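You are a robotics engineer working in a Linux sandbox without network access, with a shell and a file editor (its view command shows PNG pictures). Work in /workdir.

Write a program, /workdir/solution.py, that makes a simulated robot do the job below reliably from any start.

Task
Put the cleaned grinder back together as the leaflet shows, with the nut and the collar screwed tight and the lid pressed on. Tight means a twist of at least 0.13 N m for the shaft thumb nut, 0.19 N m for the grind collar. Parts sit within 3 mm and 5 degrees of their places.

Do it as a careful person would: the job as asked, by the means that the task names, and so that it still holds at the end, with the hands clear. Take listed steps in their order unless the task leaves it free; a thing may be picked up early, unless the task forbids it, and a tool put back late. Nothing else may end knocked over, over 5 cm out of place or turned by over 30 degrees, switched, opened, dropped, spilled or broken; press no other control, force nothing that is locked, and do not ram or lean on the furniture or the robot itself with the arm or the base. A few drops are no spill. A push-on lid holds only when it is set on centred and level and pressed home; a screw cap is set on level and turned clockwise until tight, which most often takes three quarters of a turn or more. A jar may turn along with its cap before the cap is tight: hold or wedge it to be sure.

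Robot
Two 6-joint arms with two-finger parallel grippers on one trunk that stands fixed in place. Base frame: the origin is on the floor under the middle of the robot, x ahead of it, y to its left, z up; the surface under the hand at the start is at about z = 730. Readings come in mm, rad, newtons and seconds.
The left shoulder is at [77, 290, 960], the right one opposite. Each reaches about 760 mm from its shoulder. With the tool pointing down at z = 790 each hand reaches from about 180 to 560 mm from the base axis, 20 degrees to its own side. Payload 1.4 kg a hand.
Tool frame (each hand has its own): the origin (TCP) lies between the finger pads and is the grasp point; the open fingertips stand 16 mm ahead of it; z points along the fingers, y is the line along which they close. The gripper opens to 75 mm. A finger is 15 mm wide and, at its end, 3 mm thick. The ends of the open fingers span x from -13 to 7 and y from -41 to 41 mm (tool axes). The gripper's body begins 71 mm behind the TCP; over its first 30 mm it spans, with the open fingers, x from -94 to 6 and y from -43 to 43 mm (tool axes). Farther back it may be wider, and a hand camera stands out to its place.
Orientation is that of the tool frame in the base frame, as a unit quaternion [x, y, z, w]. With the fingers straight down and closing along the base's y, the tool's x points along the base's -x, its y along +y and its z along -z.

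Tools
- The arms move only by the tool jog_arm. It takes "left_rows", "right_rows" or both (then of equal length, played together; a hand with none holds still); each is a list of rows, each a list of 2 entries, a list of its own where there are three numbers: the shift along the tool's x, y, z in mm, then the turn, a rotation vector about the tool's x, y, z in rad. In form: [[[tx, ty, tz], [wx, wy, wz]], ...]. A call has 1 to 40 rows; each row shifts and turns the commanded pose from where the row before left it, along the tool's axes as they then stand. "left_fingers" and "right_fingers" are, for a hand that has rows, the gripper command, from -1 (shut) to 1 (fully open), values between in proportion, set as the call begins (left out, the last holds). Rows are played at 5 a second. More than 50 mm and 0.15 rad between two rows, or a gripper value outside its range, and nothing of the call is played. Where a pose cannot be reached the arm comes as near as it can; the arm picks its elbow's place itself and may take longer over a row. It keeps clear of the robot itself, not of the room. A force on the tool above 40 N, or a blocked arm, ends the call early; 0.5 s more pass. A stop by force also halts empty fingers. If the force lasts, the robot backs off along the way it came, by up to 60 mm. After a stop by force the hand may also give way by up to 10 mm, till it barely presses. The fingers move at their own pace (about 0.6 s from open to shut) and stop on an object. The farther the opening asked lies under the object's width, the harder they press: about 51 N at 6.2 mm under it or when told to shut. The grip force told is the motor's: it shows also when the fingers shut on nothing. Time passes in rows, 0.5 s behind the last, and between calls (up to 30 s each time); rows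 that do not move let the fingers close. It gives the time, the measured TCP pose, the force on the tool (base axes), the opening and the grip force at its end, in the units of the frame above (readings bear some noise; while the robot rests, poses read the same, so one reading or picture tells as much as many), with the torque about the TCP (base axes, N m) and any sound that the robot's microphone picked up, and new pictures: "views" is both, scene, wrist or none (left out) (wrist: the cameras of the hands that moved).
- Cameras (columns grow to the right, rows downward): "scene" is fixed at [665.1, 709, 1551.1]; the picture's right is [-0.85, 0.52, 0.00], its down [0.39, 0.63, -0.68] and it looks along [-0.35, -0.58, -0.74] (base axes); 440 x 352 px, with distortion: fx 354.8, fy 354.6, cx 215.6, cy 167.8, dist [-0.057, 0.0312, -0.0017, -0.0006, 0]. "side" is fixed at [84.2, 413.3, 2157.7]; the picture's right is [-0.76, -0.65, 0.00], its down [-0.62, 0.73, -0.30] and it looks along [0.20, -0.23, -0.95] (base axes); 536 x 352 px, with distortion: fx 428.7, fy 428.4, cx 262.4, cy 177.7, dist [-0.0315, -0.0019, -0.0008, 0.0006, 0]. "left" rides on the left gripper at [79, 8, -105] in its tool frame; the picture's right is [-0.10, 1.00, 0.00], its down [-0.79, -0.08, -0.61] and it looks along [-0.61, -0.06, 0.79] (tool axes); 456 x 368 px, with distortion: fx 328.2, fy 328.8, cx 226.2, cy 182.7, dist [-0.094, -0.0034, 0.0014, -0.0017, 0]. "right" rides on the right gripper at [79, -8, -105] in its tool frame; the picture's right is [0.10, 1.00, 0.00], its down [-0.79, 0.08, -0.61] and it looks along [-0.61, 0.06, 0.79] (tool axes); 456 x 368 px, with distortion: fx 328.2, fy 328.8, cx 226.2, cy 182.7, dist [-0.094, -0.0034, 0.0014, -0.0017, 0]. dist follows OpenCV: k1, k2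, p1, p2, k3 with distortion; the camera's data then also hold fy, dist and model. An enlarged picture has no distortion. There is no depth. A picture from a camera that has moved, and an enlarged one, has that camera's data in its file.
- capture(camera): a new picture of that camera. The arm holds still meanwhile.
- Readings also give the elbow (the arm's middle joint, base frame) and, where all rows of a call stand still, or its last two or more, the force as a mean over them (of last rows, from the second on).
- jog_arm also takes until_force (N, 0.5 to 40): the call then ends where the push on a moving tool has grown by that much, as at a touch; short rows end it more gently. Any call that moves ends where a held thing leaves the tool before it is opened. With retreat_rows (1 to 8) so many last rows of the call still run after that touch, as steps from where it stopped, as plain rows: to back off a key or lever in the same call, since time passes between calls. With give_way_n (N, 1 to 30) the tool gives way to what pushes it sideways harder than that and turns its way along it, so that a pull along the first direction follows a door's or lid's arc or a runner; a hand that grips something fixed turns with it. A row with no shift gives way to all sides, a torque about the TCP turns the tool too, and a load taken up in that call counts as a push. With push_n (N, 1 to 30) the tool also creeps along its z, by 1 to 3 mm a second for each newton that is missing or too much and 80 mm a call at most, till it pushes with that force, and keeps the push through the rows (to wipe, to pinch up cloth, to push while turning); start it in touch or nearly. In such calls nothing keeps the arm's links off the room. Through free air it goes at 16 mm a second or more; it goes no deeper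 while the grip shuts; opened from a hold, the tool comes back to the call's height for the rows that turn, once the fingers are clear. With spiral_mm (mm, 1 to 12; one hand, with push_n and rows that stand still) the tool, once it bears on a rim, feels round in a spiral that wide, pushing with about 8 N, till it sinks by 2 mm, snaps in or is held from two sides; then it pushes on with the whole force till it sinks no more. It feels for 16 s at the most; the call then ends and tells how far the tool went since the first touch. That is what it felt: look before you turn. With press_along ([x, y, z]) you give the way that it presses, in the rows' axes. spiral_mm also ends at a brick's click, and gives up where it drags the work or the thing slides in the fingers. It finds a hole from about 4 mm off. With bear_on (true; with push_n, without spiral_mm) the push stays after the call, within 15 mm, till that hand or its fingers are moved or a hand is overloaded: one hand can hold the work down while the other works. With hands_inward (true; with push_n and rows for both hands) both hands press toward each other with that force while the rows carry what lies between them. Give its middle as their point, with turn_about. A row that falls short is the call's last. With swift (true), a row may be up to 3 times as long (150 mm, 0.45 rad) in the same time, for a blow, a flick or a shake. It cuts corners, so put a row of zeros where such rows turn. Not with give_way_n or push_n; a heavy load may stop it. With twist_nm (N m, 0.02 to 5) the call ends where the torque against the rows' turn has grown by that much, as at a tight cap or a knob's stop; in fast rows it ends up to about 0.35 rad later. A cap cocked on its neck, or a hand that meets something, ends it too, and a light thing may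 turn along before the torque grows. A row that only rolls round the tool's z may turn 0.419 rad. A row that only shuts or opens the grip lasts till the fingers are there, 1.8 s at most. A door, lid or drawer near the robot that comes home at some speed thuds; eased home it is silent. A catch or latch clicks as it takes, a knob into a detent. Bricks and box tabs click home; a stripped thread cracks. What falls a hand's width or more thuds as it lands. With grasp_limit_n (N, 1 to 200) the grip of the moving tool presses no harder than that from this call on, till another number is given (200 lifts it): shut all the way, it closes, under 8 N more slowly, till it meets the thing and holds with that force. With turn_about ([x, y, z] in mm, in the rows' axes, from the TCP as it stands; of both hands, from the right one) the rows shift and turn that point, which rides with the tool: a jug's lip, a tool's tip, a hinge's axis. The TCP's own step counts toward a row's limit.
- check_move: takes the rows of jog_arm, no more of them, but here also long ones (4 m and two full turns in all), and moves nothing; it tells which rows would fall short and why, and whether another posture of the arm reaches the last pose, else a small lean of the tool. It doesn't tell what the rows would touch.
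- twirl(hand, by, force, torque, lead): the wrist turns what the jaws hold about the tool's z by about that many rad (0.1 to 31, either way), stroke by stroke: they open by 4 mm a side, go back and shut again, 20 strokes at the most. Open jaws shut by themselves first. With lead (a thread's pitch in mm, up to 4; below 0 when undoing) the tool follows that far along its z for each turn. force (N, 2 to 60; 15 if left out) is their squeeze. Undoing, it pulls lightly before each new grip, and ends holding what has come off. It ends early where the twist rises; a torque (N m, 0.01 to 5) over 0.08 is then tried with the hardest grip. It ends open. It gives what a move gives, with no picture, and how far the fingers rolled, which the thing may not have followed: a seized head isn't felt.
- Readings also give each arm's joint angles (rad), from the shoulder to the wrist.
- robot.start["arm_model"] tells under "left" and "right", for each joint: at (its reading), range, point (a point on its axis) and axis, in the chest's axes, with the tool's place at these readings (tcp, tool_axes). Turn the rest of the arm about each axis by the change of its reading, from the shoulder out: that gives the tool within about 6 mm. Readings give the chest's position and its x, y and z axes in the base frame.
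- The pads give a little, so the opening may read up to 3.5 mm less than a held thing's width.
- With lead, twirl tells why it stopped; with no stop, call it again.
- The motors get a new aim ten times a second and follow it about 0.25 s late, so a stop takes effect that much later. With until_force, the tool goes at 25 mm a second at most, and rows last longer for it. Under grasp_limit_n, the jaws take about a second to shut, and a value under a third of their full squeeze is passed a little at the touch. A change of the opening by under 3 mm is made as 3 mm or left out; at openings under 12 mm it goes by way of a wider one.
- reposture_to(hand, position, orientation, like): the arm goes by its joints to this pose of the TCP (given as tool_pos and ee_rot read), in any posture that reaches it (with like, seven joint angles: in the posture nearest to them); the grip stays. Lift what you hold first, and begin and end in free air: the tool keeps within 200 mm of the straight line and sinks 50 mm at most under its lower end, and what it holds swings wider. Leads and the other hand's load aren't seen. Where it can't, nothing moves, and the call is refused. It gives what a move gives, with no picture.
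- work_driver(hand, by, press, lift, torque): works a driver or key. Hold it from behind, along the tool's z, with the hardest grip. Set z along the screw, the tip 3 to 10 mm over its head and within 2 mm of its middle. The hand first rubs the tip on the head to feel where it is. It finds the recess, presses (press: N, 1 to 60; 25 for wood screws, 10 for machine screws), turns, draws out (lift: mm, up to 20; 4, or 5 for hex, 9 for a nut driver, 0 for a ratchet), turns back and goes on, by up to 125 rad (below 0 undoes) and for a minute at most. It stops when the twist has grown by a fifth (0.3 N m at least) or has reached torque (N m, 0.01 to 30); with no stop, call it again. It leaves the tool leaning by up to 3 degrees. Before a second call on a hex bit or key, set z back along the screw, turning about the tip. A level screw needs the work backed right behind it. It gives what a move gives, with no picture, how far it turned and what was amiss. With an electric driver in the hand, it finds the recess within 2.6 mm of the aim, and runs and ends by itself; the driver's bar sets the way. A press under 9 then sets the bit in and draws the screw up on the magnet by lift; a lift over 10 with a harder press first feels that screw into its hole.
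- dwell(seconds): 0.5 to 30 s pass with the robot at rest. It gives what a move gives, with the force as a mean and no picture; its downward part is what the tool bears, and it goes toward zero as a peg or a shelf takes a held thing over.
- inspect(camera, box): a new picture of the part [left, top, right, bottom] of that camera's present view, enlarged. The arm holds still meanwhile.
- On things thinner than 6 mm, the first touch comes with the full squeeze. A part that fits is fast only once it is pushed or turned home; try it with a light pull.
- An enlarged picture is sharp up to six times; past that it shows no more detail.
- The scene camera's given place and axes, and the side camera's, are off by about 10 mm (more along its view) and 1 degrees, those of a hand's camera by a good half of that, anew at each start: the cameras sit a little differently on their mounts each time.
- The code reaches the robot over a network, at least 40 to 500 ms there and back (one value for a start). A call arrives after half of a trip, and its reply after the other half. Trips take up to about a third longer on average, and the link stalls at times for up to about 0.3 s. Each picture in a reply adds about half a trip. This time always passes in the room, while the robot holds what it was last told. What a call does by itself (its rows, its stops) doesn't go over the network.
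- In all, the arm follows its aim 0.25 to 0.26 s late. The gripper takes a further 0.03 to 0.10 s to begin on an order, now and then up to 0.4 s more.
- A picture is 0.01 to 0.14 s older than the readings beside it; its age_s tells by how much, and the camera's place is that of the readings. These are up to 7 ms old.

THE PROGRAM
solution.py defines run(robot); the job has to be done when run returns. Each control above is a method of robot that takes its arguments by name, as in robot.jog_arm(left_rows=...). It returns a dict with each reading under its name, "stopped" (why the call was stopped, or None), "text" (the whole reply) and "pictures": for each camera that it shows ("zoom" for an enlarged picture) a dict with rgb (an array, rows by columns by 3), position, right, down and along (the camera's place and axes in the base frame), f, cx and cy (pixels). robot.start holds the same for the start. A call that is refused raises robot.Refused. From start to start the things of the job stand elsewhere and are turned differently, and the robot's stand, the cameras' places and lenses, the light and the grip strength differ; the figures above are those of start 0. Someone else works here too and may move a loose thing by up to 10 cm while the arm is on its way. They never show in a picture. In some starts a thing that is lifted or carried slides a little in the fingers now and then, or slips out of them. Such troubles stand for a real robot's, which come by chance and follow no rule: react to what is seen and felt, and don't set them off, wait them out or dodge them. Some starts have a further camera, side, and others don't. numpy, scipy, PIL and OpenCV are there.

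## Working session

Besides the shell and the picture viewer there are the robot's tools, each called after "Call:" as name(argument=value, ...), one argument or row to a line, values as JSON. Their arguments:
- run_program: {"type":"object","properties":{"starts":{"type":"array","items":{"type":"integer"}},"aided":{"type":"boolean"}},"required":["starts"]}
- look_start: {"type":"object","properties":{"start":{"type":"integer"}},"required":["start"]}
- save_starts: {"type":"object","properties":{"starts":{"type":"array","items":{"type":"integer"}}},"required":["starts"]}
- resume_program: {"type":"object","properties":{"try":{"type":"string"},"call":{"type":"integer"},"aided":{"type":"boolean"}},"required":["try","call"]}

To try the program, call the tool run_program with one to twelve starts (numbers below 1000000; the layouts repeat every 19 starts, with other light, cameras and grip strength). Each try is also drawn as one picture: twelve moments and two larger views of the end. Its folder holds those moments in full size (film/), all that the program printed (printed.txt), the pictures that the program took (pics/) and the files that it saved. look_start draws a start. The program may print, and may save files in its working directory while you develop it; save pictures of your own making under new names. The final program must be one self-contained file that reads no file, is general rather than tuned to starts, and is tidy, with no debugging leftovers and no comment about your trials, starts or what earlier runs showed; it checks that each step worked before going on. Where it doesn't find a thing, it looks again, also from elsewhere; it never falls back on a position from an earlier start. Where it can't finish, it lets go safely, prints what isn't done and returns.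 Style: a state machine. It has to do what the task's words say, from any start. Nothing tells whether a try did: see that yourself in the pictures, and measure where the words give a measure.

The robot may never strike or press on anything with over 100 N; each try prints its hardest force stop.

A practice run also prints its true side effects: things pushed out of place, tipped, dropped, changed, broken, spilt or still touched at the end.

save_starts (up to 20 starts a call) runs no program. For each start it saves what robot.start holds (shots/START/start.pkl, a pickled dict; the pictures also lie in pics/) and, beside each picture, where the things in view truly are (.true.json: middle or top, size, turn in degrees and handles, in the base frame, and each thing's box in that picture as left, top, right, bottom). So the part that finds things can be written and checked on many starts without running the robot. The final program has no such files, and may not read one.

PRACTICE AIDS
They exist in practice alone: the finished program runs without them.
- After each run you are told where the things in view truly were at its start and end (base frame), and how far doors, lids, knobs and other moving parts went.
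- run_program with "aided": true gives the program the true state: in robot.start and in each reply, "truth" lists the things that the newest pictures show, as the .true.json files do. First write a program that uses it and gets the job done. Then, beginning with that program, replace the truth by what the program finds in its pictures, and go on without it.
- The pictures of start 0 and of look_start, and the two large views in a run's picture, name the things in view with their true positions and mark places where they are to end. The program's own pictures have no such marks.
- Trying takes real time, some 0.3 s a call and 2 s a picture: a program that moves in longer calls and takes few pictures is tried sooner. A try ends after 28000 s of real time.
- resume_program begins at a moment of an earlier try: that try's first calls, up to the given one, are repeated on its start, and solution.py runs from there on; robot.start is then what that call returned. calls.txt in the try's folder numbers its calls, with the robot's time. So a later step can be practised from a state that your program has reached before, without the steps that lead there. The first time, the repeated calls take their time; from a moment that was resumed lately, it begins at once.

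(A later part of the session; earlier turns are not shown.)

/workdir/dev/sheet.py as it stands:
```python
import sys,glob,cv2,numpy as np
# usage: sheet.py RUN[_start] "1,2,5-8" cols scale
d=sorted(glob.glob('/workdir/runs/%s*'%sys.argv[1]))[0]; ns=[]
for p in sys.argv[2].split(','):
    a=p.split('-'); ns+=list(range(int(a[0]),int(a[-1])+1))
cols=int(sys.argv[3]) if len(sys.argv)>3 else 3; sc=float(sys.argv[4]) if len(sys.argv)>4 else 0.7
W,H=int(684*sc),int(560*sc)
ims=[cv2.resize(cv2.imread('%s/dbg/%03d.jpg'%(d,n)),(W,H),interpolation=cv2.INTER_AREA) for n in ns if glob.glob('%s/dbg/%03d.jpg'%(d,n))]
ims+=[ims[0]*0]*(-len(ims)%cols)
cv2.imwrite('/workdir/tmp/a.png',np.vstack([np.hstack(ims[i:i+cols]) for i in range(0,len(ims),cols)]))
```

Call:
run_program(
  starts=[7,10,11,1,13,0],
  aided=true,
)

```text
start 7: the program ran to its end; ended at 544 s after 279 calls; force stops 0; side effects: gr base is still touched; gr spring0 is still touched; picture: runs/030_start7/film.png
truly, at the start (base frame, mm): blue grinder body middle [313.0, -20.0, 827.0], turned -91.0 degrees; catch cup middle [318.0, 86.0, 769.0], turned -47.0 degrees; grinder chute middle [207.0, 203.0, 757.0], turned 138.0 degrees; brass sweeper middle [211.0, 424.0, 736.0], turned 117.0 degrees; cone burr middle [363.0, 276.0, 748.0], turned -31.0 degrees; white spacer middle [325.0, 355.0, 750.0], turned -91.0 degrees; carrier spring middle [417.0, 77.0, 747.0], turned -23.0 degrees; carrier spring middle [279.0, 237.0, 747.0], turned 149.0 degrees; carrier spring middle [391.0, 110.0, 747.0], turned 26.0 degrees; red burr carrier middle [349.0, 179.0, 752.0], turned -88.0 degrees; ring burr middle [348.0, 426.0, 741.0], turned -57.0 degrees; orange bean guard middle [182.0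, -314.0, 755.0], turned -90.0 degrees; blue hopper middle [266.0, -391.0, 758.0], turned 19.0 degrees; rubber bellows middle [420.0, -240.0, 759.0], turned -74.0 degrees; shaft thumb nut middle [422.0, 291.0, 746.0], turned -173.0 degrees; grind collar middle [280.0, -165.0, 762.0], turned 176.0 degrees
truly, at the end (base frame, mm): blue grinder body middle [313.0, -20.0, 827.0], turned -91.0 degrees; catch cup middle [318.0, 86.0, 769.0], turned -47.0 degrees; grinder chute middle [207.0, 203.0, 757.0], turned 138.0 degrees; brass sweeper middle [351.0, -21.0, 876.0], turned 104.0 degrees; cone burr middle [350.0, -21.0, 890.0], turned -82.0 degrees; white spacer middle [351.0, -20.0, 901.0], turned -153.0 degrees; carrier spring middle [335.0, 10.0, 891.0], turned 15.0 degrees; carrier spring middle [279.0, 237.0, 747.0], turned 149.0 degrees; carrier spring middle [391.0, 110.0, 747.0], turned 26.0 degrees; red burr carrier middle [349.0, 179.0, 752.0], turned -88.0 degrees; ring burr middle [348.0, 426.0, 741.0], turned -57.0 degrees; orange bean guard middle [182.0, -314.0, 755.0], turned -90.0 degrees; blue hopper middle [266.0, -391.0, 758.0], turned 19.0 degrees; rubber bellows middle [420.0, -240.0, 759.0], turned -74.0 degrees; shaft thumb nut middle [351.0, -21.0, 909.0], turned 116.0 degrees; grind collar middle [280.0, -165.0, 762.0], turned 176.0 degrees
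== sweeper [c5 t8 r14]
   truth [([351.0, -21.0, 876.0], 104.0, 0)] z 130.0103074931386
CHECKPOINT sweeper call 43 [c43 t69 r96]
== cone [c43 t69 r96]
   truth [([350.0, -21.0, 890.0], -81.0, 0)] z 141.42911627398487
CHECKPOINT cone call 64 [c64 t109 r148]
== spacer [c64 t109 r148]
   truth [([351.0, -20.0, 901.0], -151.0, 0)] z 159.0169738950408
CHECKPOINT spacer call 85 [c85 t143 r192]
== nut [c85 t143 r192]
   truth [([351.0, -21.0, 916.0], 132.0, 0)] z 170.0550182278219
CHECKPOINT nut call 116 [c116 t188 r247]
CHECKPOINT tight call 239 [c239 t438 r694]
== spring [c239 t438 r694]
insert the spring does not go in
Traceback (most recent call last):
  File "solution.py", line 1929, in run
    try: work(robot)
         ~~~~^^^^^^^
  File "solution.py", line 1983, in work
    if (x, y) in ((313, -20), (477, -5)): shaft(b); crown(b); top(b)
                                                    ~~~~~^^^
  File "solution.py", line 1964, in crown
    for p in b.T['spring']: do(b, p)
                            ~~^^^^^^
  File "solution.py", line 1950, in do
    try: seat = b.insert(arm, part)
                ~~~~~~~~^^^^^^^^^^^
  File "solution.py", line 1647, in insert
    raise Setback(f"the {part.kind} does not go in")
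<run_path>.Setback: the spring does not go in

[c279 t544 r885]

start 10: the program ran to its end; ended at 41 s after 19 calls; force stops 0; side effects: none; picture: runs/030_start10/film.png
truly, at the start (base frame, mm): blue grinder body middle [477.0, -5.0, 827.0], turned -90.0 degrees; catch cup middle [447.0, 97.0, 769.0], turned 12.0 degrees; grinder chute middle [677.0, 65.0, 744.0], turned 138.0 degrees; brass sweeper middle [335.0, 370.0, 744.0], turned -123.0 degrees; cone burr middle [548.0, 441.0, 738.0], turned 43.0 degrees; white spacer middle [480.0, 370.0, 750.0], turned -90.0 degrees; carrier spring middle [467.0, 237.0, 747.0], turned 180.0 degrees; carrier spring middle [432.0, 213.0, 747.0], turned -41.0 degrees; carrier spring middle [505.0, 198.0, 747.0], turned 170.0 degrees; red burr carrier middle [575.0, 115.0, 752.0], turned 21.0 degrees; ring burr middle [348.0, 451.0, 741.0], turned -147.0 degrees; orange bean guard middle [331.0, -258.0, 752.0], turned 163.0 degrees; blue hopper middle [636.0, -331.0, 758.0], turned 169.0 degrees; rubber bellows middle [670.0, -220.0, 757.0], turned 101.0 degrees; shaft thumb nut middle [553.0, 374.0, 746.0], turned 9.0 degrees; grind collar middle [415.0, -155.0, 762.0], turned -90.0 degrees
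truly, at the end (base frame, mm): blue grinder body middle [477.0, -5.0, 827.0], turned -90.0 degrees; catch cup middle [447.0, 97.0, 769.0], turned 12.0 degrees; grinder chute middle [677.0, 65.0, 744.0], turned 138.0 degrees; brass sweeper middle [417.0, 327.0, 746.0], turned -130.0 degrees; cone burr middle [548.0, 441.0, 738.0], turned 43.0 degrees; white spacer middle [480.0, 370.0, 750.0], turned -90.0 degrees; carrier spring middle [467.0, 237.0, 747.0], turned 180.0 degrees; carrier spring middle [432.0, 213.0, 747.0], turned -41.0 degrees; carrier spring middle [505.0, 198.0, 747.0], turned 170.0 degrees; red burr carrier middle [575.0, 115.0, 752.0], turned 21.0 degrees; ring burr middle [348.0, 451.0, 741.0], turned -147.0 degrees; orange bean guard middle [331.0, -258.0, 752.0], turned 163.0 degrees; blue hopper middle [636.0, -331.0, 758.0], turned 169.0 degrees; rubber bellows middle [670.0, -220.0, 757.0], turned 101.0 degrees; shaft thumb nut middle [553.0, 374.0, 746.0], turned 9.0 degrees; grind collar middle [415.0, -155.0, 762.0], turned -90.0 degrees
== sweeper [c5 t9 r12]
insert the left arm was stopped: stopped in row 5 (left hand): the held thing left the tool; the commanded pose is now the measured one

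    for k in ('sweeper', 'cone', 'spacer', 'nut'): do(b, b.T[k][0])
                                                   ~~^^^^^^^^^^^^^^
  File "solution.py", line 1950, in do
    try: seat = b.insert(arm, part)
                ~~~~~~~~^^^^^^^^^^^
  File "solution.py", line 1631, in insert
    self.travel(arm, hover)
    ~~~~~~~~~~~^^^^^^^^^^^^
  File "solution.py", line 1265, in travel
    if not (self.go(arm, frame, gap) or self.park(self.other(arm)) and self.go(arm, frame, gap)):
            ~~~~~~~^^^^^^^^^^^^^^^^^
  File "solution.py", line 1253, in go
    arm.follow(path, gap)
    ~~~~~~~~~~^^^^^^^^^^^
  File "solution.py", line 1023, in follow
    raise Setback(f"the {self.side} arm was stopped: {reply['stopped'] or 'out of reach'}")
<run_path>.Setback: the left arm was stopped: stopped in row 5 (left hand): the held thing left the tool; the commanded pose is now the measured one

[c19 t41 r55]

start 11: the program ran to its end; ended at 117 s after 48 calls; force stops 0; side effects: gr base is still touched; gr spring0 is still touched; picture: runs/030_start11/film.png
truly, at the start (base frame, mm): blue grinder body middle [377.0, -5.0, 827.0], turned -90.0 degrees; catch cup middle [352.0, 194.0, 769.0], turned -95.0 degrees; grinder chute middle [494.0, -8.0, 757.0], turned 177.0 degrees; brass sweeper middle [221.0, 369.0, 741.0], turned 139.0 degrees; cone burr middle [314.0, 322.0, 748.0], turned -79.0 degrees; white spacer middle [380.0, 370.0, 750.0], turned -90.0 degrees; carrier spring middle [339.0, 262.0, 747.0], turned -48.0 degrees; carrier spring middle [455.0, 119.0, 747.0], turned 48.0 degrees; carrier spring middle [389.0, 141.0, 747.0], turned -172.0 degrees; red burr carrier middle [482.0, 179.0, 752.0], turned -169.0 degrees;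 ring burr middle [492.0, 410.0, 751.0], turned -111.0 degrees; orange bean guard middle [227.0, -267.0, 751.0], turned 127.0 degrees; blue hopper middle [357.0, -307.0, 758.0], turned -165.0 degrees; rubber bellows middle [435.0, -216.0, 759.0], turned 87.0 degrees; shaft thumb nut middle [222.0, 292.0, 736.0], turned -46.0 degrees; grind collar middle [328.0, -134.0, 762.0], turned -72.0 degrees
truly, at the end (base frame, mm): blue grinder body middle [377.0, -5.0, 827.0], turned -90.0 degrees; catch cup middle [352.0, 194.0, 769.0], turned -95.0 degrees; grinder chute middle [494.0, -8.0, 757.0], turned 177.0 degrees; brass sweeper middle [221.0, 369.0, 741.0], turned 139.0 degrees; cone burr middle [314.0, 322.0, 748.0], turned -79.0 degrees; white spacer middle [380.0, 370.0, 750.0], turned -90.0 degrees; carrier spring middle [397.0, -36.0, 889.0], turned -82.0 degrees; carrier spring middle [455.0, 119.0, 747.0], turned 48.0 degrees; carrier spring middle [389.0, 141.0, 747.0], turned -172.0 degrees; red burr carrier middle [482.0, 179.0, 752.0], turned -169.0 degrees; ring burr middle [492.0, 410.0, 751.0], turned -111.0 degrees; orange bean guard middle [227.0, -267.0, 751.0], turned 127.0 degrees; rubber bellows middle [435.0, -216.0, 759.0], turned 87.0 degrees; shaft thumb nut middle [222.0, 292.0, 736.0], turned -46.0 degrees; grind collar middle [328.0, -134.0, 762.0], turned -72.0 degrees; walnut bellows lid middle [337.0, -432.0, 747.0], turned 180.0 degrees
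== spring [c5 t8 r9]
insert the spring does not go in
Traceback (most recent call last):
  File "solution.py", line 1929, in run
    try: work(robot)
         ~~~~^^^^^^^
  File "solution.py", line 1984, in work
    elif (x, y) in ((377, -5), (506, -80)): crown(b); top(b)
                                            ~~~~~^^^
  File "solution.py", line 1964, in crown
    for p in b.T['spring']: do(b, p)
                            ~~^^^^^^
  File "solution.py", line 1950, in do
    try: seat = b.insert(arm, part)
                ~~~~~~~~^^^^^^^^^^^
  File "solution.py", line 1647, in insert
    raise Setback(f"the {part.kind} does not go in")
<run_path>.Setback: the spring does not go in

[c48 t117 r171]

start 1: the program ran to its end; ended at 124 s after 48 calls; force stops 0; side effects: gr base is still touched; gr spring0 is still touched; picture: runs/030_start1/film.png
truly, at the start (base frame, mm): blue grinder body middle [506.0, -80.0, 827.0], turned 85.0 degrees; catch cup middle [453.0, 53.0, 769.0], turned -115.0 degrees; grinder chute middle [649.0, 15.0, 757.0], turned -4.0 degrees; brass sweeper middle [427.0, 218.0, 746.0], turned -147.0 degrees; cone burr middle [379.0, 394.0, 738.0], turned -122.0 degrees; white spacer middle [477.0, 319.0, 750.0], turned -90.0 degrees; carrier spring middle [550.0, 28.0, 747.0], turned 59.0 degrees; carrier spring middle [520.0, 150.0, 747.0], turned 94.0 degrees; carrier spring middle [555.0, 172.0, 747.0], turned 82.0 degrees; red burr carrier middle [598.0, 114.0, 752.0], turned -90.0 degrees; ring burr middle [629.0, 206.0, 751.0], turned 149.0 degrees; orange bean guard middle [327.0, -365.0, 752.0], turned -28.0 degrees; blue hopper middle [496.0, -428.0, 758.0], turned 83.0 degrees; rubber bellows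 middle [639.0, -256.0, 759.0], turned -32.0 degrees; shaft thumb nut middle [537.0, 375.0, 736.0], turned -30.0 degrees; grind collar middle [498.0, -232.0, 762.0], turned 31.0 degrees
truly, at the end (base frame, mm): blue grinder body middle [506.0, -80.0, 827.0], turned 85.0 degrees; catch cup middle [453.0, 53.0, 769.0], turned -115.0 degrees; grinder chute middle [649.0, 15.0, 757.0], turned -4.0 degrees; brass sweeper middle [427.0, 218.0, 746.0], turned -147.0 degrees; cone burr middle [379.0, 394.0, 738.0], turned -122.0 degrees; white spacer middle [477.0, 319.0, 750.0], turned -90.0 degrees; carrier spring middle [480.0, -110.0, 890.0], turned 51.0 degrees; carrier spring middle [520.0, 150.0, 747.0], turned 94.0 degrees; red burr carrier middle [598.0, 114.0, 752.0], turned -90.0 degrees; ring burr middle [629.0, 206.0, 751.0], turned 149.0 degrees; orange bean guard middle [327.0, -365.0, 752.0], turned -28.0 degrees; blue hopper middle [496.0, -428.0, 758.0], turned 83.0 degrees; rubber bellows middle [639.0, -256.0, 759.0], turned -32.0 degrees; shaft thumb nut middle [537.0, 375.0, 736.0], turned -30.0 degrees; grind collar middle [498.0, -232.0, 762.0], turned 31.0 degrees; walnut bellows lid middle [588.0, -408.0, 749.0], turned 148.0 degrees
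== spring [c5 t9 r11]
insert the spring does not go in
Traceback (most recent call last):
  File "solution.py", line 1929, in run
    try: work(robot)
         ~~~~^^^^^^^
  File "solution.py", line 1984, in work
    elif (x, y) in ((377, -5), (506, -80)): crown(b); top(b)
                                            ~~~~~^^^
  File "solution.py", line 1964, in crown
    for p in b.T['spring']: do(b, p)
                            ~~^^^^^^
  File "solution.py", line 1950, in do
    try: seat = b.insert(arm, part)
                ~~~~~~~~^^^^^^^^^^^
  File "solution.py", line 1647, in insert
    raise Setback(f"the {part.kind} does not go in")
<run_path>.Setback: the spring does not go in

[c48 t124 r171]

start 13: the program ran to its end; ended at 178 s after 89 calls; force stops 0; side effects: none; picture: runs/030_start13/film.png
truly, at the start (base frame, mm): blue grinder body middle [433.0, 23.0, 827.0], turned 87.0 degrees; catch cup middle [276.0, 141.0, 769.0], turned 115.0 degrees; grinder chute middle [208.0, 222.0, 757.0], turned 9.0 degrees; brass sweeper middle [193.0, 393.0, 746.0], turned 53.0 degrees; cone burr middle [347.0, 430.0, 743.0], turned -149.0 degrees; white spacer middle [330.0, 370.0, 750.0], turned -90.0 degrees; carrier spring middle [395.0, 222.0, 747.0], turned 169.0 degrees; carrier spring middle [348.0, 254.0, 747.0], turned -2.0 degrees; carrier spring middle [358.0, 209.0, 747.0], turned -15.0 degrees; red burr carrier middle [451.0, 140.0, 752.0], turned -1.0 degrees; ring burr middle [518.0, 302.0, 749.0], turned -85.0 degrees; orange bean guard middle [408.0, -419.0, 755.0], turned 64.0 degrees; blue hopper middle [283.0, -291.0, 758.0], turned 169.0 degrees; rubber bellows middle [504.0, -103.0, 759.0], turned -167.0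 degrees; shaft thumb nut middle [444.0, 333.0, 746.0], turned 73.0 degrees; grind collar middle [292.0, -177.0, 762.0], turned -71.0 degrees
truly, at the end (base frame, mm): blue grinder body middle [433.0, 22.0, 827.0], turned 87.0 degrees; catch cup middle [276.0, 141.0, 769.0], turned 115.0 degrees; grinder chute middle [208.0, 222.0, 757.0], turned 9.0 degrees; brass sweeper middle [193.0, 393.0, 746.0], turned 53.0 degrees; cone burr middle [347.0, 430.0, 743.0], turned -149.0 degrees; white spacer middle [330.0, 370.0, 750.0], turned -90.0 degrees; carrier spring middle [395.0, 222.0, 747.0], turned 169.0 degrees; carrier spring middle [348.0, 254.0, 747.0], turned -2.0 degrees; carrier spring middle [358.0, 209.0, 747.0], turned -15.0 degrees; red burr carrier middle [451.0, 140.0, 752.0], turned -1.0 degrees; ring burr middle [518.0, 302.0, 749.0], turned -85.0 degrees; orange bean guard middle [408.0, -419.0, 755.0], turned 64.0 degrees; blue hopper middle [283.0, -291.0, 758.0], turned 169.0 degrees; rubber bellows middle [504.0, -103.0, 759.0], turned -167.0 degrees; shaft thumb nut middle [444.0, 333.0, 746.0], turned 73.0 degrees; grind collar middle [395.0, 25.0, 908.0], turned -108.0 degrees
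== collar [c5 t8 r12]
take the collar is not where it was
insert the right arm cannot reach there
   truth [([395.0, 25.0, 909.0], -54.0, 0)] z 146.59546058220042
CHECKPOINT collar call 43 [c43 t92 r147]
screw the collar is not where it was
collar z 145.59589224460206
CHECKPOINT collared call 77 [c77 t160 r213]
== guard [c77 t160 r213]
take the guard is not where it was
take the guard is not where it was
take the guard is not where it was
Traceback (most recent call last):
  File "solution.py", line 1929, in run
    try: work(robot)
         ~~~~^^^^^^^
  File "solution.py", line 1985, in work
    elif (x, y) in ((433, 23),): top(b)
                                 ~~~^^^
  File "solution.py", line 1972, in top
    RECIPES['guard'].seat = (0, 0, z + 28); do(b, b.T['guard'][0], True)
                                            ~~^^^^^^^^^^^^^^^^^^^^^^^^^^
  File "solution.py", line 1950, in do
    try: seat = b.insert(arm, part)
                         ^^^
UnboundLocalError: cannot access local variable 'arm' where it is not associated with a value

[c89 t178 r231]

start 0: the program ran to its end; ended at 8 s after 5 calls; force stops 0; side effects: none; picture: runs/030_start0/film.png
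truly, at the start (base frame, mm): blue grinder body middle [488.0, 5.0, 827.0], turned 82.0 degrees; catch cup middle [401.0, 115.0, 769.0], turned -82.0 degrees; grinder chute middle [319.0, 210.0, 757.0], turned -172.0 degrees; brass sweeper middle [320.0, 375.0, 746.0], turned 147.0 degrees; cone burr middle [455.0, 465.0, 738.0], turned -162.0 degrees; white spacer middle [414.0, 368.0, 750.0], turned -89.0 degrees; carrier spring middle [436.0, 204.0, 747.0], turned 21.0 degrees; carrier spring middle [381.0, 213.0, 747.0], turned 127.0 degrees; carrier spring middle [420.0, 168.0, 747.0], turned 62.0 degrees; red burr carrier middle [509.0, 194.0, 752.0], turned -105.0 degrees; ring burr middle [599.0, 362.0, 750.0], turned 119.0 degrees; orange bean guard middle [535.0, -393.0, 755.0], turned -7.0 degrees; blue hopper middle [407.0, -345.0, 758.0], turned 101.0 degrees; rubber bellows middle [596.0, -112.0, 759.0], turned -8.0 degrees; shaft thumb nut middle [499.0, 344.0, 746.0], turned -7.0 degrees; grind collar middle [379.0, -141.0, 762.0], turned 137.0 degrees
truly, at the end (base frame, mm): blue grinder body middle [488.0, 5.0, 827.0], turned 82.0 degrees; catch cup middle [401.0, 115.0, 769.0], turned -82.0 degrees; grinder chute middle [319.0, 210.0, 757.0], turned -172.0 degrees; brass sweeper middle [320.0, 375.0, 746.0], turned 147.0 degrees; cone burr middle [455.0, 465.0, 738.0], turned -162.0 degrees; white spacer middle [414.0, 368.0, 750.0], turned -89.0 degrees; carrier spring middle [436.0, 204.0, 747.0], turned 21.0 degrees; carrier spring middle [381.0, 213.0, 747.0], turned 127.0 degrees; carrier spring middle [420.0, 168.0, 747.0], turned 62.0 degrees; red burr carrier middle [509.0, 194.0, 752.0], turned -105.0 degrees; ring burr middle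 [599.0, 362.0, 750.0], turned 119.0 degrees; orange bean guard middle [535.0, -393.0, 755.0], turned -7.0 degrees; blue hopper middle [407.0, -345.0, 758.0], turned 101.0 degrees; rubber bellows middle [596.0, -112.0, 759.0], turned -8.0 degrees; shaft thumb nut middle [499.0, 344.0, 746.0], turned -7.0 degrees; grind collar middle [379.0, -141.0, 762.0], turned 137.0 degrees
== cup [c5 t8 r11]
take no way to take the cup
take no way to take the cup
take no way to take the cup
Traceback (most recent call last):
  File "solution.py", line 1929, in run
    try: work(robot)
         ~~~~^^^^^^^
  File "solution.py", line 1986, in work
    else: do(b, T['cup'][0]); do(b, T['chute'][0], True)
          ~~^^^^^^^^^^^^^^^^
  File "solution.py", line 1950, in do
    try: seat = b.insert(arm, part)
                         ^^^
UnboundLocalError: cannot access local variable 'arm' where it is not associated with a value

[c5 t8 r40]
```

```bash
cd /workdir; sed -n '/== spring/,$p' runs/030_start11/dbg.txt | cut -c1-150 | head -42; echo ----; cat runs/030_start13/dbg.txt | cut -c1-170 | head -90
```

```text
== spring [c5 t8 r9]
   plan_grasp 11.9s ('left', 1.21, 23, 'pitch 15', 'pad 11.0')
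   pic4 l spring 0.61/98 moved(cam) [-3.7 -2.8 -2.2] err [-2.1 -0.4 -0. ] tilt 0.0/0
   plan_grasp 5.3s ('left', 1.18, 23, 'pitch 15', 'pad 11.0')
   pic5 l spring 0.62/99 moved(cam) [ 0.1 -0.   0.2] err [-2.1 -0.4 -0. ] tilt 0.0/0
   plan_grasp 5.1s ('left', 1.18, 23, 'pitch 15', 'pad 11.0')
   glide miss [ 0.46 -1.02  0.03] bias [ 0.37 -0.82  0.03]
   pic6 l spring 0.68/98 moved(cam) [-0.4  0.1  0.2] err [-2.  -0.2 -0. ] tilt 0.0/0
   advance miss [ 0.29 -0.26 -0.35]
   grip (0, 20) -> 8.8
   pic7 l body 0.73/940 moved(cam) [-4.3 -1.3 -0.6] err [-0.4 -4.2 -0. ] tilt 0.0/0
   pic7 l spring 0.83/49 moved(cam) [0.2 0.3 1.5] err [ 0.5 -5.3 -0.5] tilt 1.7/1
   glide miss [-1.29 -1.52  0.11] bias [-1.03 -1.21  0.09]
   pic8 l body 0.71/756 moved(cam) [-0.3 -0.3 -0.1] err [-0.8 -4.3  0. ] tilt 0.0/0
   pic8 l spring 0.77/44 moved(cam) [ 0.  -0.1  0.5] err [-0.1 -5.3 -0.7] tilt 0.3/1
   pic9 r body 0.71/760 moved(cam) [ 8.4 15.6  7.5] err [-1.7 -2.1  0. ] tilt 0.0/0
   pic9 r spring 0.78/23 moved(cam) [ 1.   1.2 -0.2] err [-0.5 -2.2  0.3] tilt 0.3/1
   glide miss [ 1.2   0.64 -0.3 ] bias [-0.43 -0.9  -0.06]
   glide miss [1.4  0.49 1.78] bias [ 0.12 -0.7   0.65]
   pic10 l body 0.71/737 moved(cam) [-0.4 -0.  -0.2] err [-1.4 -2.1 -0. ] tilt 0.0/0
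   pic10 l spring 0.82/41 moved(cam) [-0. -0.  0.] err [-1.5 -2.5  0.7] tilt 0.5/1
   pic11 r body 0.66/521 moved(cam) [ 0.  -0.1 -0.1] err [-1.4 -2.1 -0. ] tilt 0.0/0
   pic11 r spring 0.75/24 moved(cam) [-0.2 -0.1  0. ] err [-1.3 -2.7  0.6] tilt 0.6/1
   glide miss [-0.1  -0.2   0.88] bias [ 0.08 -0.78  1.  ]
   offset [-0.24  0.12 11.31] tilt 0.2
   advance miss [ 0.   -0.49 -4.7 ]
   offset [-0.52  0.13  7.7 ] tilt 0.1
   wiggle miss [ 0.63 -0.33 -6.26]
   offset [-0.48 -0.38  7.27] tilt 0.4
   glide miss [-0.77 -0.33  0.75] bias [-0.53 -1.04  1.61]
   pic12 l body 0.71/758 moved(cam) [ 0.7  0.  -0.2] err [-1.4 -2.1 -0. ] tilt 0.0/0
   pic12 l spring 0.73/41 moved(cam) [-0.1 -0.1  0.1] err [-1.3 -2.4  0.2] tilt 0.7/2
   pic13 r body 0.66/532 moved(cam) [ 0.  0. -0.] err [-1.4 -2.1 -0. ] tilt 0.0/0
   pic13 r spring 0.75/22 moved(cam) [ 0.2  0.4 -0. ] err [-1.4 -2.2  0.5] tilt 1.2/2
   glide miss [ 0.86  0.1  -1.3 ] bias [-0.1  -0.99  0.96]
   offset [-0.13 -0.97 13.49] tilt 0.3
   advance miss [ 0.56  0.06 -4.87]
   offset [-0.07 -0.63  7.87] tilt 0.2
   wiggle miss [ 0.97 -0.08 -6.71]
   offset [-0.2  -0.84  7.72] tilt 0.4
   glide miss [-0.33  0.27 -1.22] bias [-0.37 -0.77 -0.01]
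   pic14 l body 0.72/769 moved(cam) [-0.6  0.1  0.1] err [-1.3 -2.2 -0. ] tilt 0.0/0
----
   pic1 l fingers 0.93/196 moved(cam) [0.1 4.2 2. ] 
   pic2 r fingers 0.93/188 moved(cam) [-3.8 -2.2 -5.3] 
   pic3 l body 0.75/1542 moved(cam) [ 2.8 -3.6  5.3] err [ 1.3 -2.2 -0. ] tilt 0.0/0
== collar [c5 t8 r12]
   plan_grasp 5.9s ('right', 0.47, 69.4, 'pitch 15', 'pad 36.0')
   pic4 r collar FAIL moved(cam) [0. 0. 0.] err [0. 0. 0.] tilt 0.0/0
take the collar is not where it was
   plan_grasp 0.5s ('right', 0.45, 69.4, 'pitch 15', 'pad 36.0')
   pic5 r collar 0.54/827 moved(cam) [ -6.1 -15.2 -10.3] err [ 1.7 -3.8 -0. ] tilt 2.2/0
   plan_grasp 0.3s ('right', 0.45, 69.4, 'pitch 15', 'pad 36.0')
   pic6 r collar 0.52/1065 moved(cam) [-1.3  1.3  0. ] err [ 2.4 -4.6 -0. ] tilt 1.9/0
   plan_grasp 0.3s ('right', 0.46, 69.4, 'pitch 15', 'pad 36.0')
   glide miss [ 0.7   0.59 -0.05] bias [ 0.56  0.47 -0.04]
   advance miss [-0.08 -1.49 -0.02]
   grip (0, 200) -> 57.3
   pic7 r body 0.63/510 moved(cam) [-10.5  -4.6  -0.7] err [ 3.5 -7.2 -0. ] tilt 0.0/0
   pic7 r collar 0.58/1037 moved(cam) [-0.2  1.9  2.2] err [ 3.8 -3.9  6.7] tilt 0.7/1
   glide miss [ 1.16  3.19 -2.75] bias [ 0.93  2.55 -2.2 ]
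   pic8 r body 0.58/607 moved(cam) [1.7 1.6 0.5] err [ 4.  -5.6 -0.1] tilt 0.0/0
   pic8 r collar 0.55/1042 moved(cam) [0.  0.  0.1] err [ 3.9 -4.1  5.1] tilt 0.1/1
   pic9 l body 0.70/505 moved(cam) [2.6 0.2 1. ] err [ 3.9 -5.4 -0.1] tilt 0.0/0
   pic9 l collar FAIL moved(cam) [0. 0. 0.] err [ 3.9 -4.1  4.9] tilt 0.1/1
   glide miss [-0.89 -0.82  1.16] bias [ 0.48  2.14 -1.62]
   pic10 r body 0.62/589 moved(cam) [0.2 0.4 0.3] err [ 4.1 -5.3 -0.1] tilt 0.0/0
   pic10 r collar 0.54/1038 moved(cam) [-0.  0.  0.] err [ 3.7 -4.2  5.2] tilt 0.2/0
   pic11 l body 0.66/342 moved(cam) [ 0.  -0.1  0.2] err [ 4.1 -5.3 -0.1] tilt 0.0/0
   pic11 l collar FAIL moved(cam) [0. 0. 0.] err [ 3.7 -4.2  5.1] tilt 0.2/0
   offset [ 0.32  0.52 16.74] tilt 0.2
   advance miss [-0.78 -0.24 -8.16]
   offset [ 1.23  0.26 16.19] tilt 0.5
   wiggle miss [ -1.02   0.03 -10.13]
   offset [ 1.86  0.33 16.21] tilt 1.2
   glide miss [-0.23  0.44 -0.04] bias [ 0.3   2.49 -1.65]
   pic12 r body 0.60/629 moved(cam) [-0.1 -0.2 -0.1] err [ 4.1 -5.3 -0.1] tilt 0.0/0
   pic12 r collar 0.53/1053 moved(cam) [-0.  -0.   0.5] err [ 3.9 -4.7  5. ] tilt 0.9/2
   pic13 l body 0.64/349 moved(cam) [-0.2  0.   0.1] err [ 4.  -5.3 -0.1] tilt 0.0/0
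   pic13 l collar FAIL moved(cam) [0. 0. 0.] err [ 3.8 -4.7  4.9] tilt 0.9/2
   glide miss [-1.15 -0.75  0.64] bias [-0.28  2.11 -1.33]
   glide miss [ 0.64 -0.23 -1.14] bias [-0.02  2.02 -1.78]
   offset [-0.64  0.04 19.13] tilt 0.4
   advance miss [-0.58 -0.37 -8.69]
   offset [ 1.21  0.43 16.72] tilt 0.7
   wiggle miss [ -1.28   0.24 -10.69]
   offset [ 2.04 -0.06 16.76] tilt 1.1
   glide miss [-0.65 -0.13 -0.3 ] bias [-0.54  1.92 -2.02]
   pic14 r body 0.61/661 moved(cam) [-0.6  0.5  0.1] err [ 4.2 -4.2 -0.1] tilt 0.0/0
   pic14 r collar 0.55/1061 moved(cam) [-0.1  0.1  0.5] err [ 4.3 -3.5  5.3] tilt 1.3/2
   pic15 l body 0.66/349 moved(cam) [-0.3  0.1  0.1] err [ 4.1 -4.2 -0.1] tilt 0.0/0
   pic15 l collar FAIL moved(cam) [0. 0. 0.] err [ 4.3 -3.4  5.3] tilt 1.3/2
   offset [ 0.27  0.56 17.87] tilt 1.2
   advance miss [-0.11 -0.34 -8.11]
   offset [ 2.    1.18 16.26] tilt 2.3
   wiggle miss [ -0.8   -0.59 -10.74]
   offset [ 1.97  0.92 16.81] tilt 1.3
insert the right arm cannot reach there
   offset [ 1.95  0.94 16.81] tilt 1.3
   grip (60.4,) -> 60.8
   pic16 r body 0.57/731 moved(cam) [-1.2  2.   0.9] err [ 4.5 -4.2 -0.1] tilt 0.0/0
   pic16 r collar 0.56/1098 moved(cam) [-0.2  0.9 -0.3] err [ 4.2 -4.8  6.1] tilt 0.6/0
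   pic17 l body 0.66/355 moved(cam) [-0.  0.  0.] err [ 4.4 -4.2 -0.1] tilt 0.0/0
   pic17 l collar FAIL moved(cam) [0. 0. 0.] err [ 4.2 -4.7  6. ] tilt 0.6/0
   offset [ 0.2   0.   17.64] tilt 0.6
   truth [([395.0, 25.0, 909.0], -54.0, 0)] z 146.59546058220042
CHECKPOINT collar call 43 [c43 t92 r147]
   plan_strokes 0.3s left pitch 15 range 2.40
   offset [ 0.19  0.05 14.05] tilt 0.6
   glide miss [ 0.97 -0.52  1.7 ] bias [ 0.77 -0.42  1.36]
   pic18 l body 0.74/519 moved(cam) [ 0.9 -0.8 -1.3] err [ 4.1 -3.9 -0.1] tilt 0.0/0
   pic18 l collar FAIL moved(cam) [0. 0. 0.] err [ 3.9 -4.5  6. ] tilt 0.6/0
   offset [ 0.22  0.06 13.99] tilt 0.6
   advance miss [-0.23  0.81 -0.64]
   grip (0, 35) -> 57.1
   turn [0.57 0.39] [13.99  9.93] () pad [  1.36   1.61 188.75] bias [ 0.77 -0.42  1.36] [([395.0, 25.0, 909.0], -64.0, 0)]
   lag 0.57 T [-0.03 -0.07  0.08] gap 57.1
   turn [ 0.39 -1.83] [9.93 9.22] () pad [ -0.96  -0.93 188.33] bias [ 0.77 -0.42  1.36] [([395.0, 25.0, 909.0], 169.0, 0)]
   lag 0.64 T [0.25 0.39 0.03] gap 57.1
   turn [-1.83 -1.83] [13.99 13.99] () pad [ -0.98  -0.99 188.54] bias [ 0.77 -0.42  1.36] [([395.0, 25.0, 909.0], 168.0, 0)]
   grip (65.4,) -> 65.2
   offset [ 0.22  0.06 13.99] tilt 0.6
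   turn [-1.83  0.57] [13.22 13.22] () pad [ -0.4   -0.34 190.25] bias [ 0.77 -0.42  1.36] [([395.0, 25.0, 909.0], 168.0, 0)]
   offset [ 0.   -0.   13.22] tilt 0.0
   turn [0.57 0.57] [13.22 13.22] () pad [ -0.09  -0.09 190.38] bias [ 1.   -0.23 -0.11] [([395.0, 25.0, 909.0], 168.0, 0)]
   turn [0.57 0.57] [13.22 13.22] () pad [  1.08  -0.05 190.59] bias [ 1.03 -0.2  -1.64] [([395.0, 25.0, 909.0], 168.0, 0)]
   turn [0.57 0.57] [13.22 13.22] () pad [  0.79  -0.23 188.59] bias [ 0.37 -0.16 -3.31] [([395.0, 25.0, 909.0], 168.0, 0)]
   grip (0, 35) -> 56.9
   turn [0.57 0.39] [13.22  9.17] () pad [ -0.09  -0.02 184.26] bias [-0.12 -0.03 -3.78] [([395.0, 25.0, 909.0], 159.0, 0)]
   lag 0.89 T [-0.33 -0.11  0.07] gap 56.9
   turn [ 0.39 -1.83] [9.17 8.46] () pad [ -1.93  -2.37 183.17] bias [-0.12 -0.03 -3.78] [([395.0, 25.0, 908.0], 30.0, 0)]
   lag 0.72 T [0.23 0.32 0.06] gap 56.9
   turn [-1.83 -1.83] [13.22 13.22] () pad [ -1.86  -1.73 183.66] bias [-0.12 -0.03 -3.78] [([395.0, 25.0, 908.0], 30.0, 0)]
```

```bash
cd /workdir; python3 dev/sheet.py 030_start11 "5-10" 3 0.7; cp tmp/a.png tmp/b.png;  python3 dev/sheet.py 030_start13 "3-14" 4 0.55
```

```text
(no output)
```

View /workdir/tmp/b.png

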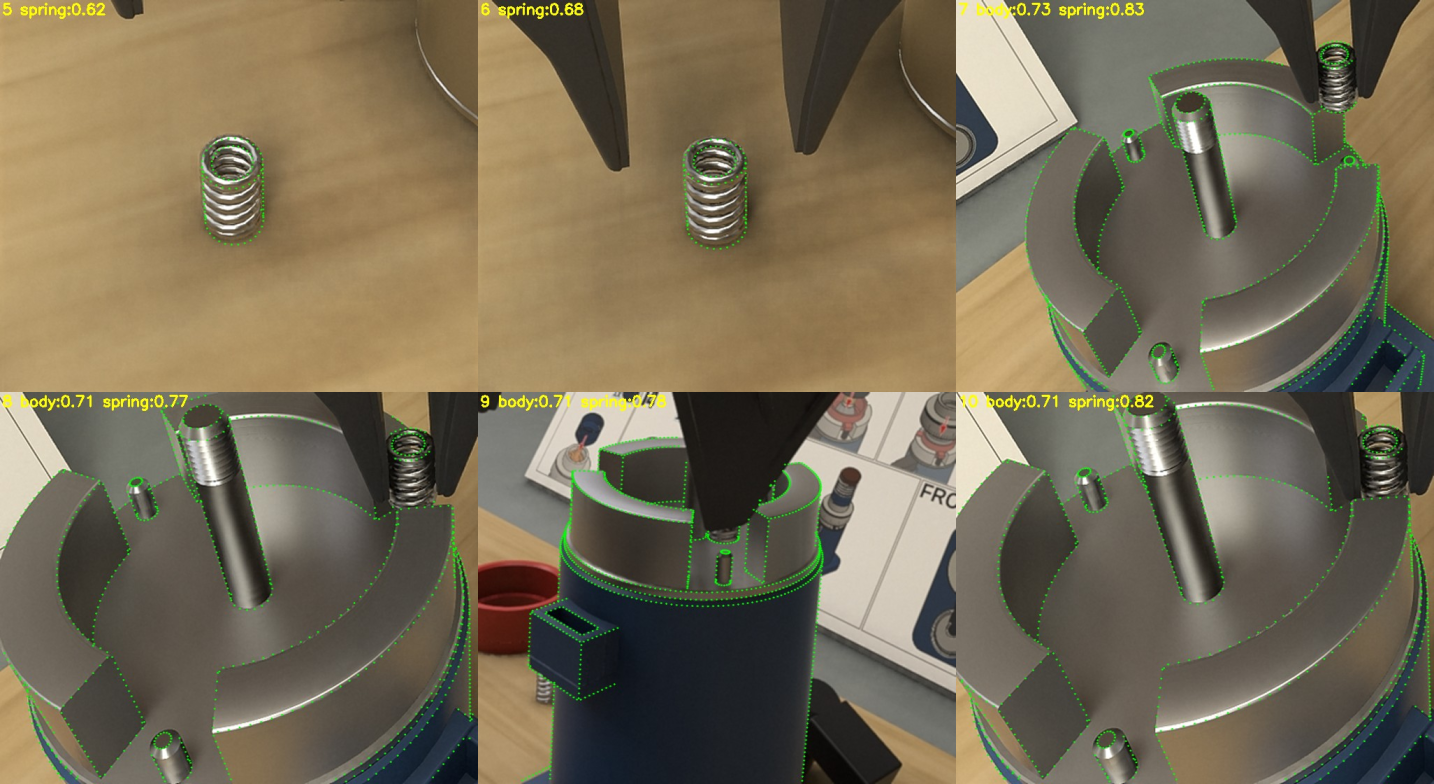

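View /workdir/tmp/a.png

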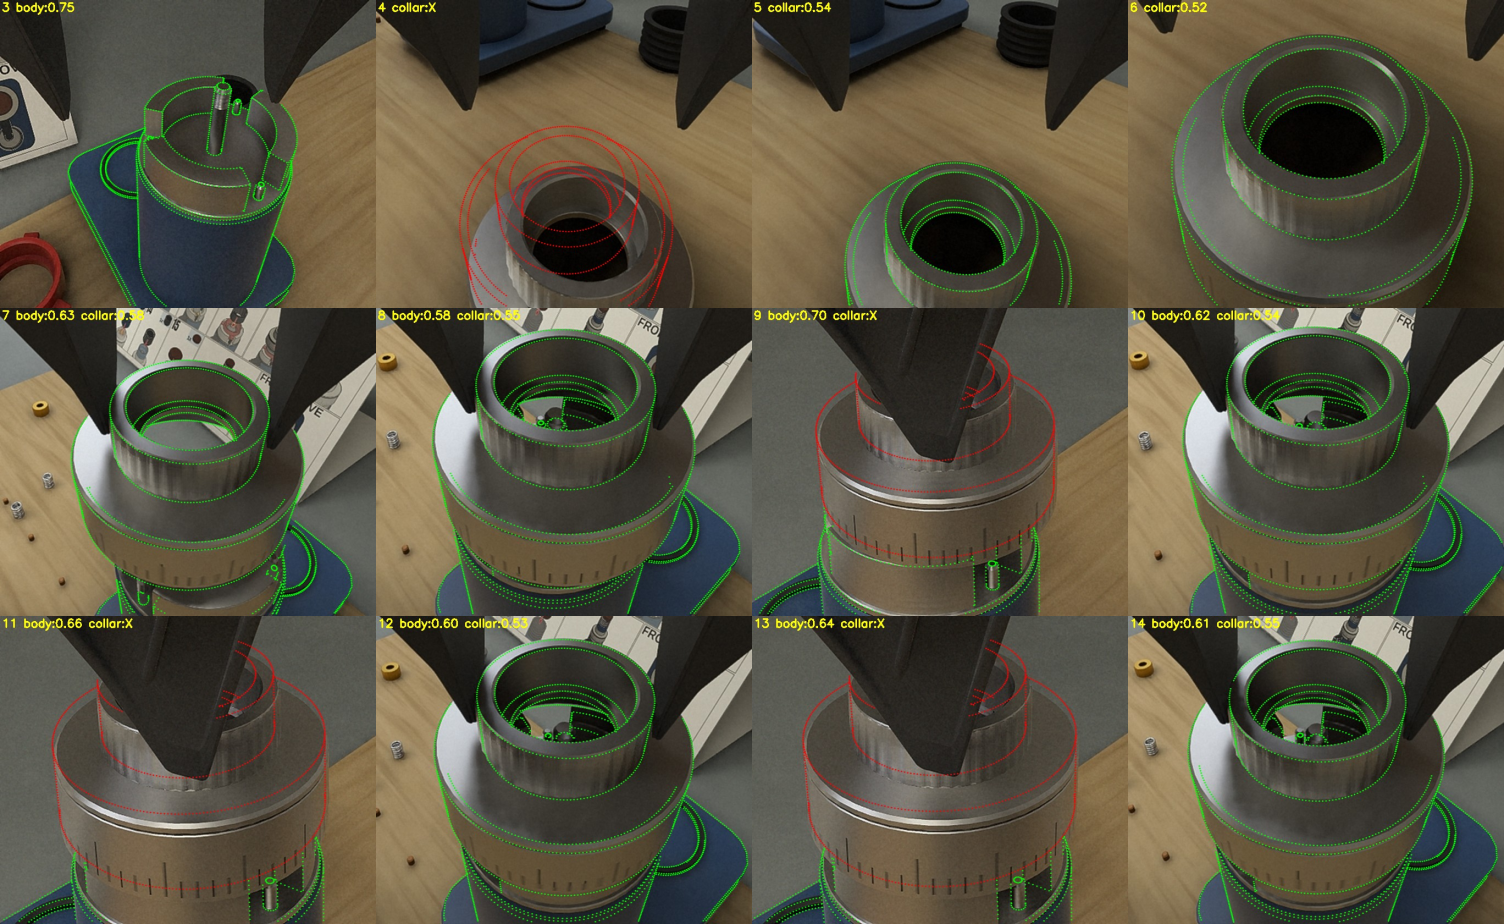

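```bash
cd /workdir; for s in 11 7 1; do sed -n '/== spring/,$p' runs/030_start$s/dbg.txt | grep -E 'offset|spring|wiggle|plan' | cut -c1-120 | tail -16; echo; done; ls runs/030_start11/dbg | tail -1;  ls runs/030_start7/dbg | tail -1; ls runs/030_start1/dbg | tail -1
```

```text
   pic15 r spring 0.66/32 moved(cam) [-0.2 -0.2  0.1] err [-1.3 -3.1  0.2] tilt 2.0/2
   pic16 l spring 0.77/41 moved(cam) [-0. -0.  0.] err [-1.2 -2.7  0.7] tilt 1.0/2
   pic17 r spring 0.81/23 moved(cam) [ 0.  0. -0.] err [-1.3 -2.7  0.7] tilt 1.1/2
   offset [-0.89  0.57 12.52] tilt 0.7
   offset [-0.57  0.44 12.24] tilt 0.1
   wiggle miss [ -0.62  -1.41 -10.43]
   offset [-1.03  1.21 11.47] tilt 0.8
   pic18 l spring 0.76/43 moved(cam) [-0.2  0.   0.1] err [-0.8 -3.2 -0.3] tilt 0.8/3
   pic19 r spring 0.83/23 moved(cam) [0.1 0.1 0. ] err [-0.9 -3.1 -0.2] tilt 0.6/3
   offset [ 0.32 -0.59 12.85] tilt 0.6
   offset [-0.57  1.22 12.42] tilt 0.2
   wiggle miss [  0.31  -0.12 -10.52]
   offset [ 0.03 -0.07 11.56] tilt 0.7
insert the spring does not go in
    for p in b.T['spring']: do(b, p)
<run_path>.Setback: the spring does not go in

   pic56 r spring 0.92/18 moved(cam) [ 0.   0.1 -0. ] err [1.2 0.5 0.2] tilt 1.2/2
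   pic57 l spring 0.75/43 moved(cam) [ 0. -0. -0.] err [ 1.8  1.  -0.3] tilt 0.3/2
   pic58 r spring 0.91/8 moved(cam) [-0.   0.1  0. ] err [1.8 1.  0.8] tilt 0.5/2
   offset [-0.4   0.26  9.71] tilt 0.5
   offset [-1.32  0.41  8.01] tilt 0.4
   wiggle miss [ 0.85 -0.69 -7.51]
   offset [-0.72  0.64  8.51] tilt 0.6
   pic59 l spring 0.73/48 moved(cam) [ 0.  -0.3  0.2] err [ 1.6  0.7 -0.3] tilt 0.6/2
   pic60 r spring 0.91/18 moved(cam) [-0.2  0.1  0.1] err [ 1.8  0.8 -0.1] tilt 1.0/2
   offset [ 0.34 -0.33 13.68] tilt 0.1
   offset [ 0.49 -0.4  13.24] tilt 0.8
   wiggle miss [ -1.09  -0.91 -12.25]
   offset [ 1.46  0.33 13.25] tilt 0.9
insert the spring does not go in
    for p in b.T['spring']: do(b, p)
<run_path>.Setback: the spring does not go in

   pic14 l spring 0.53/28 moved(cam) [ 0.  -0.1  0.3] err [5.2 1.7 1.4] tilt 2.5/2
   offset [-0.11  0.22 15.37] tilt 2.5
   offset [ 0.67 -0.74  9.72] tilt 2.2
   wiggle miss [-0.52 -0.48 -9.04]
   offset [ 0.85 -0.33 10.08] tilt 0.7
   pic15 r spring 0.71/41 moved(cam) [-0.1 -0.  -0.3] err [5.5 1.5 1.3] tilt 1.2/2
   pic16 l spring 0.76/19 moved(cam) [-1.5  0.3 -0.9] err [4.2 1.3 1.5] tilt 1.5/2
   pic17 r spring 0.67/44 moved(cam) [-0.   0.1 -0.7] err [3.2 2.3 1.9] tilt 0.3/1
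   pic18 l spring 0.80/24 moved(cam) [-0.1  0.   0.1] err [2.9 2.3 1.9] tilt 0.3/1
   offset [ 0.14 -0.31 14.62] tilt 0.3
   offset [-0.16 -1.29 14.27] tilt 1.4
   wiggle miss [  0.04  -0.01 -13.29]
   offset [ 0.24 -0.26 14.33] tilt 1.1
insert the spring does not go in
    for p in b.T['spring']: do(b, p)
<run_path>.Setback: the spring does not go in

019.jpg
060.jpg
018.jpg
```

```bash
cd /workdir; python3 -c "
import cv2,numpy as np
ims=[cv2.imread('runs/030_start%s/film.png'%s)[600:,640:] for s in (11,7,1)]
cv2.imwrite('tmp/a.png',np.hstack([i[:,60:580] for i in ims]))"; ls runs/030_start11/film runs/030_start11/pics | head -30
```

```text
runs/030_start11/film:
00_0s.png
01_5s.png
02_31s.png
03_38s.png
04_54s.png
05_61s.png
06_72s.png
07_78s.png
08_92s.png
09_98s.png
10_117s.png
11_117s.png

runs/030_start11/pics:
000_left.json
000_left.png
000_right.json
000_right.png
000_scene.json
000_scene.png
000_side.json
000_side.png
006_zoom.json
006_zoom.png
009_zoom.json
009_zoom.png
012_zoom.json
012_zoom.png
015_zoom.json
```

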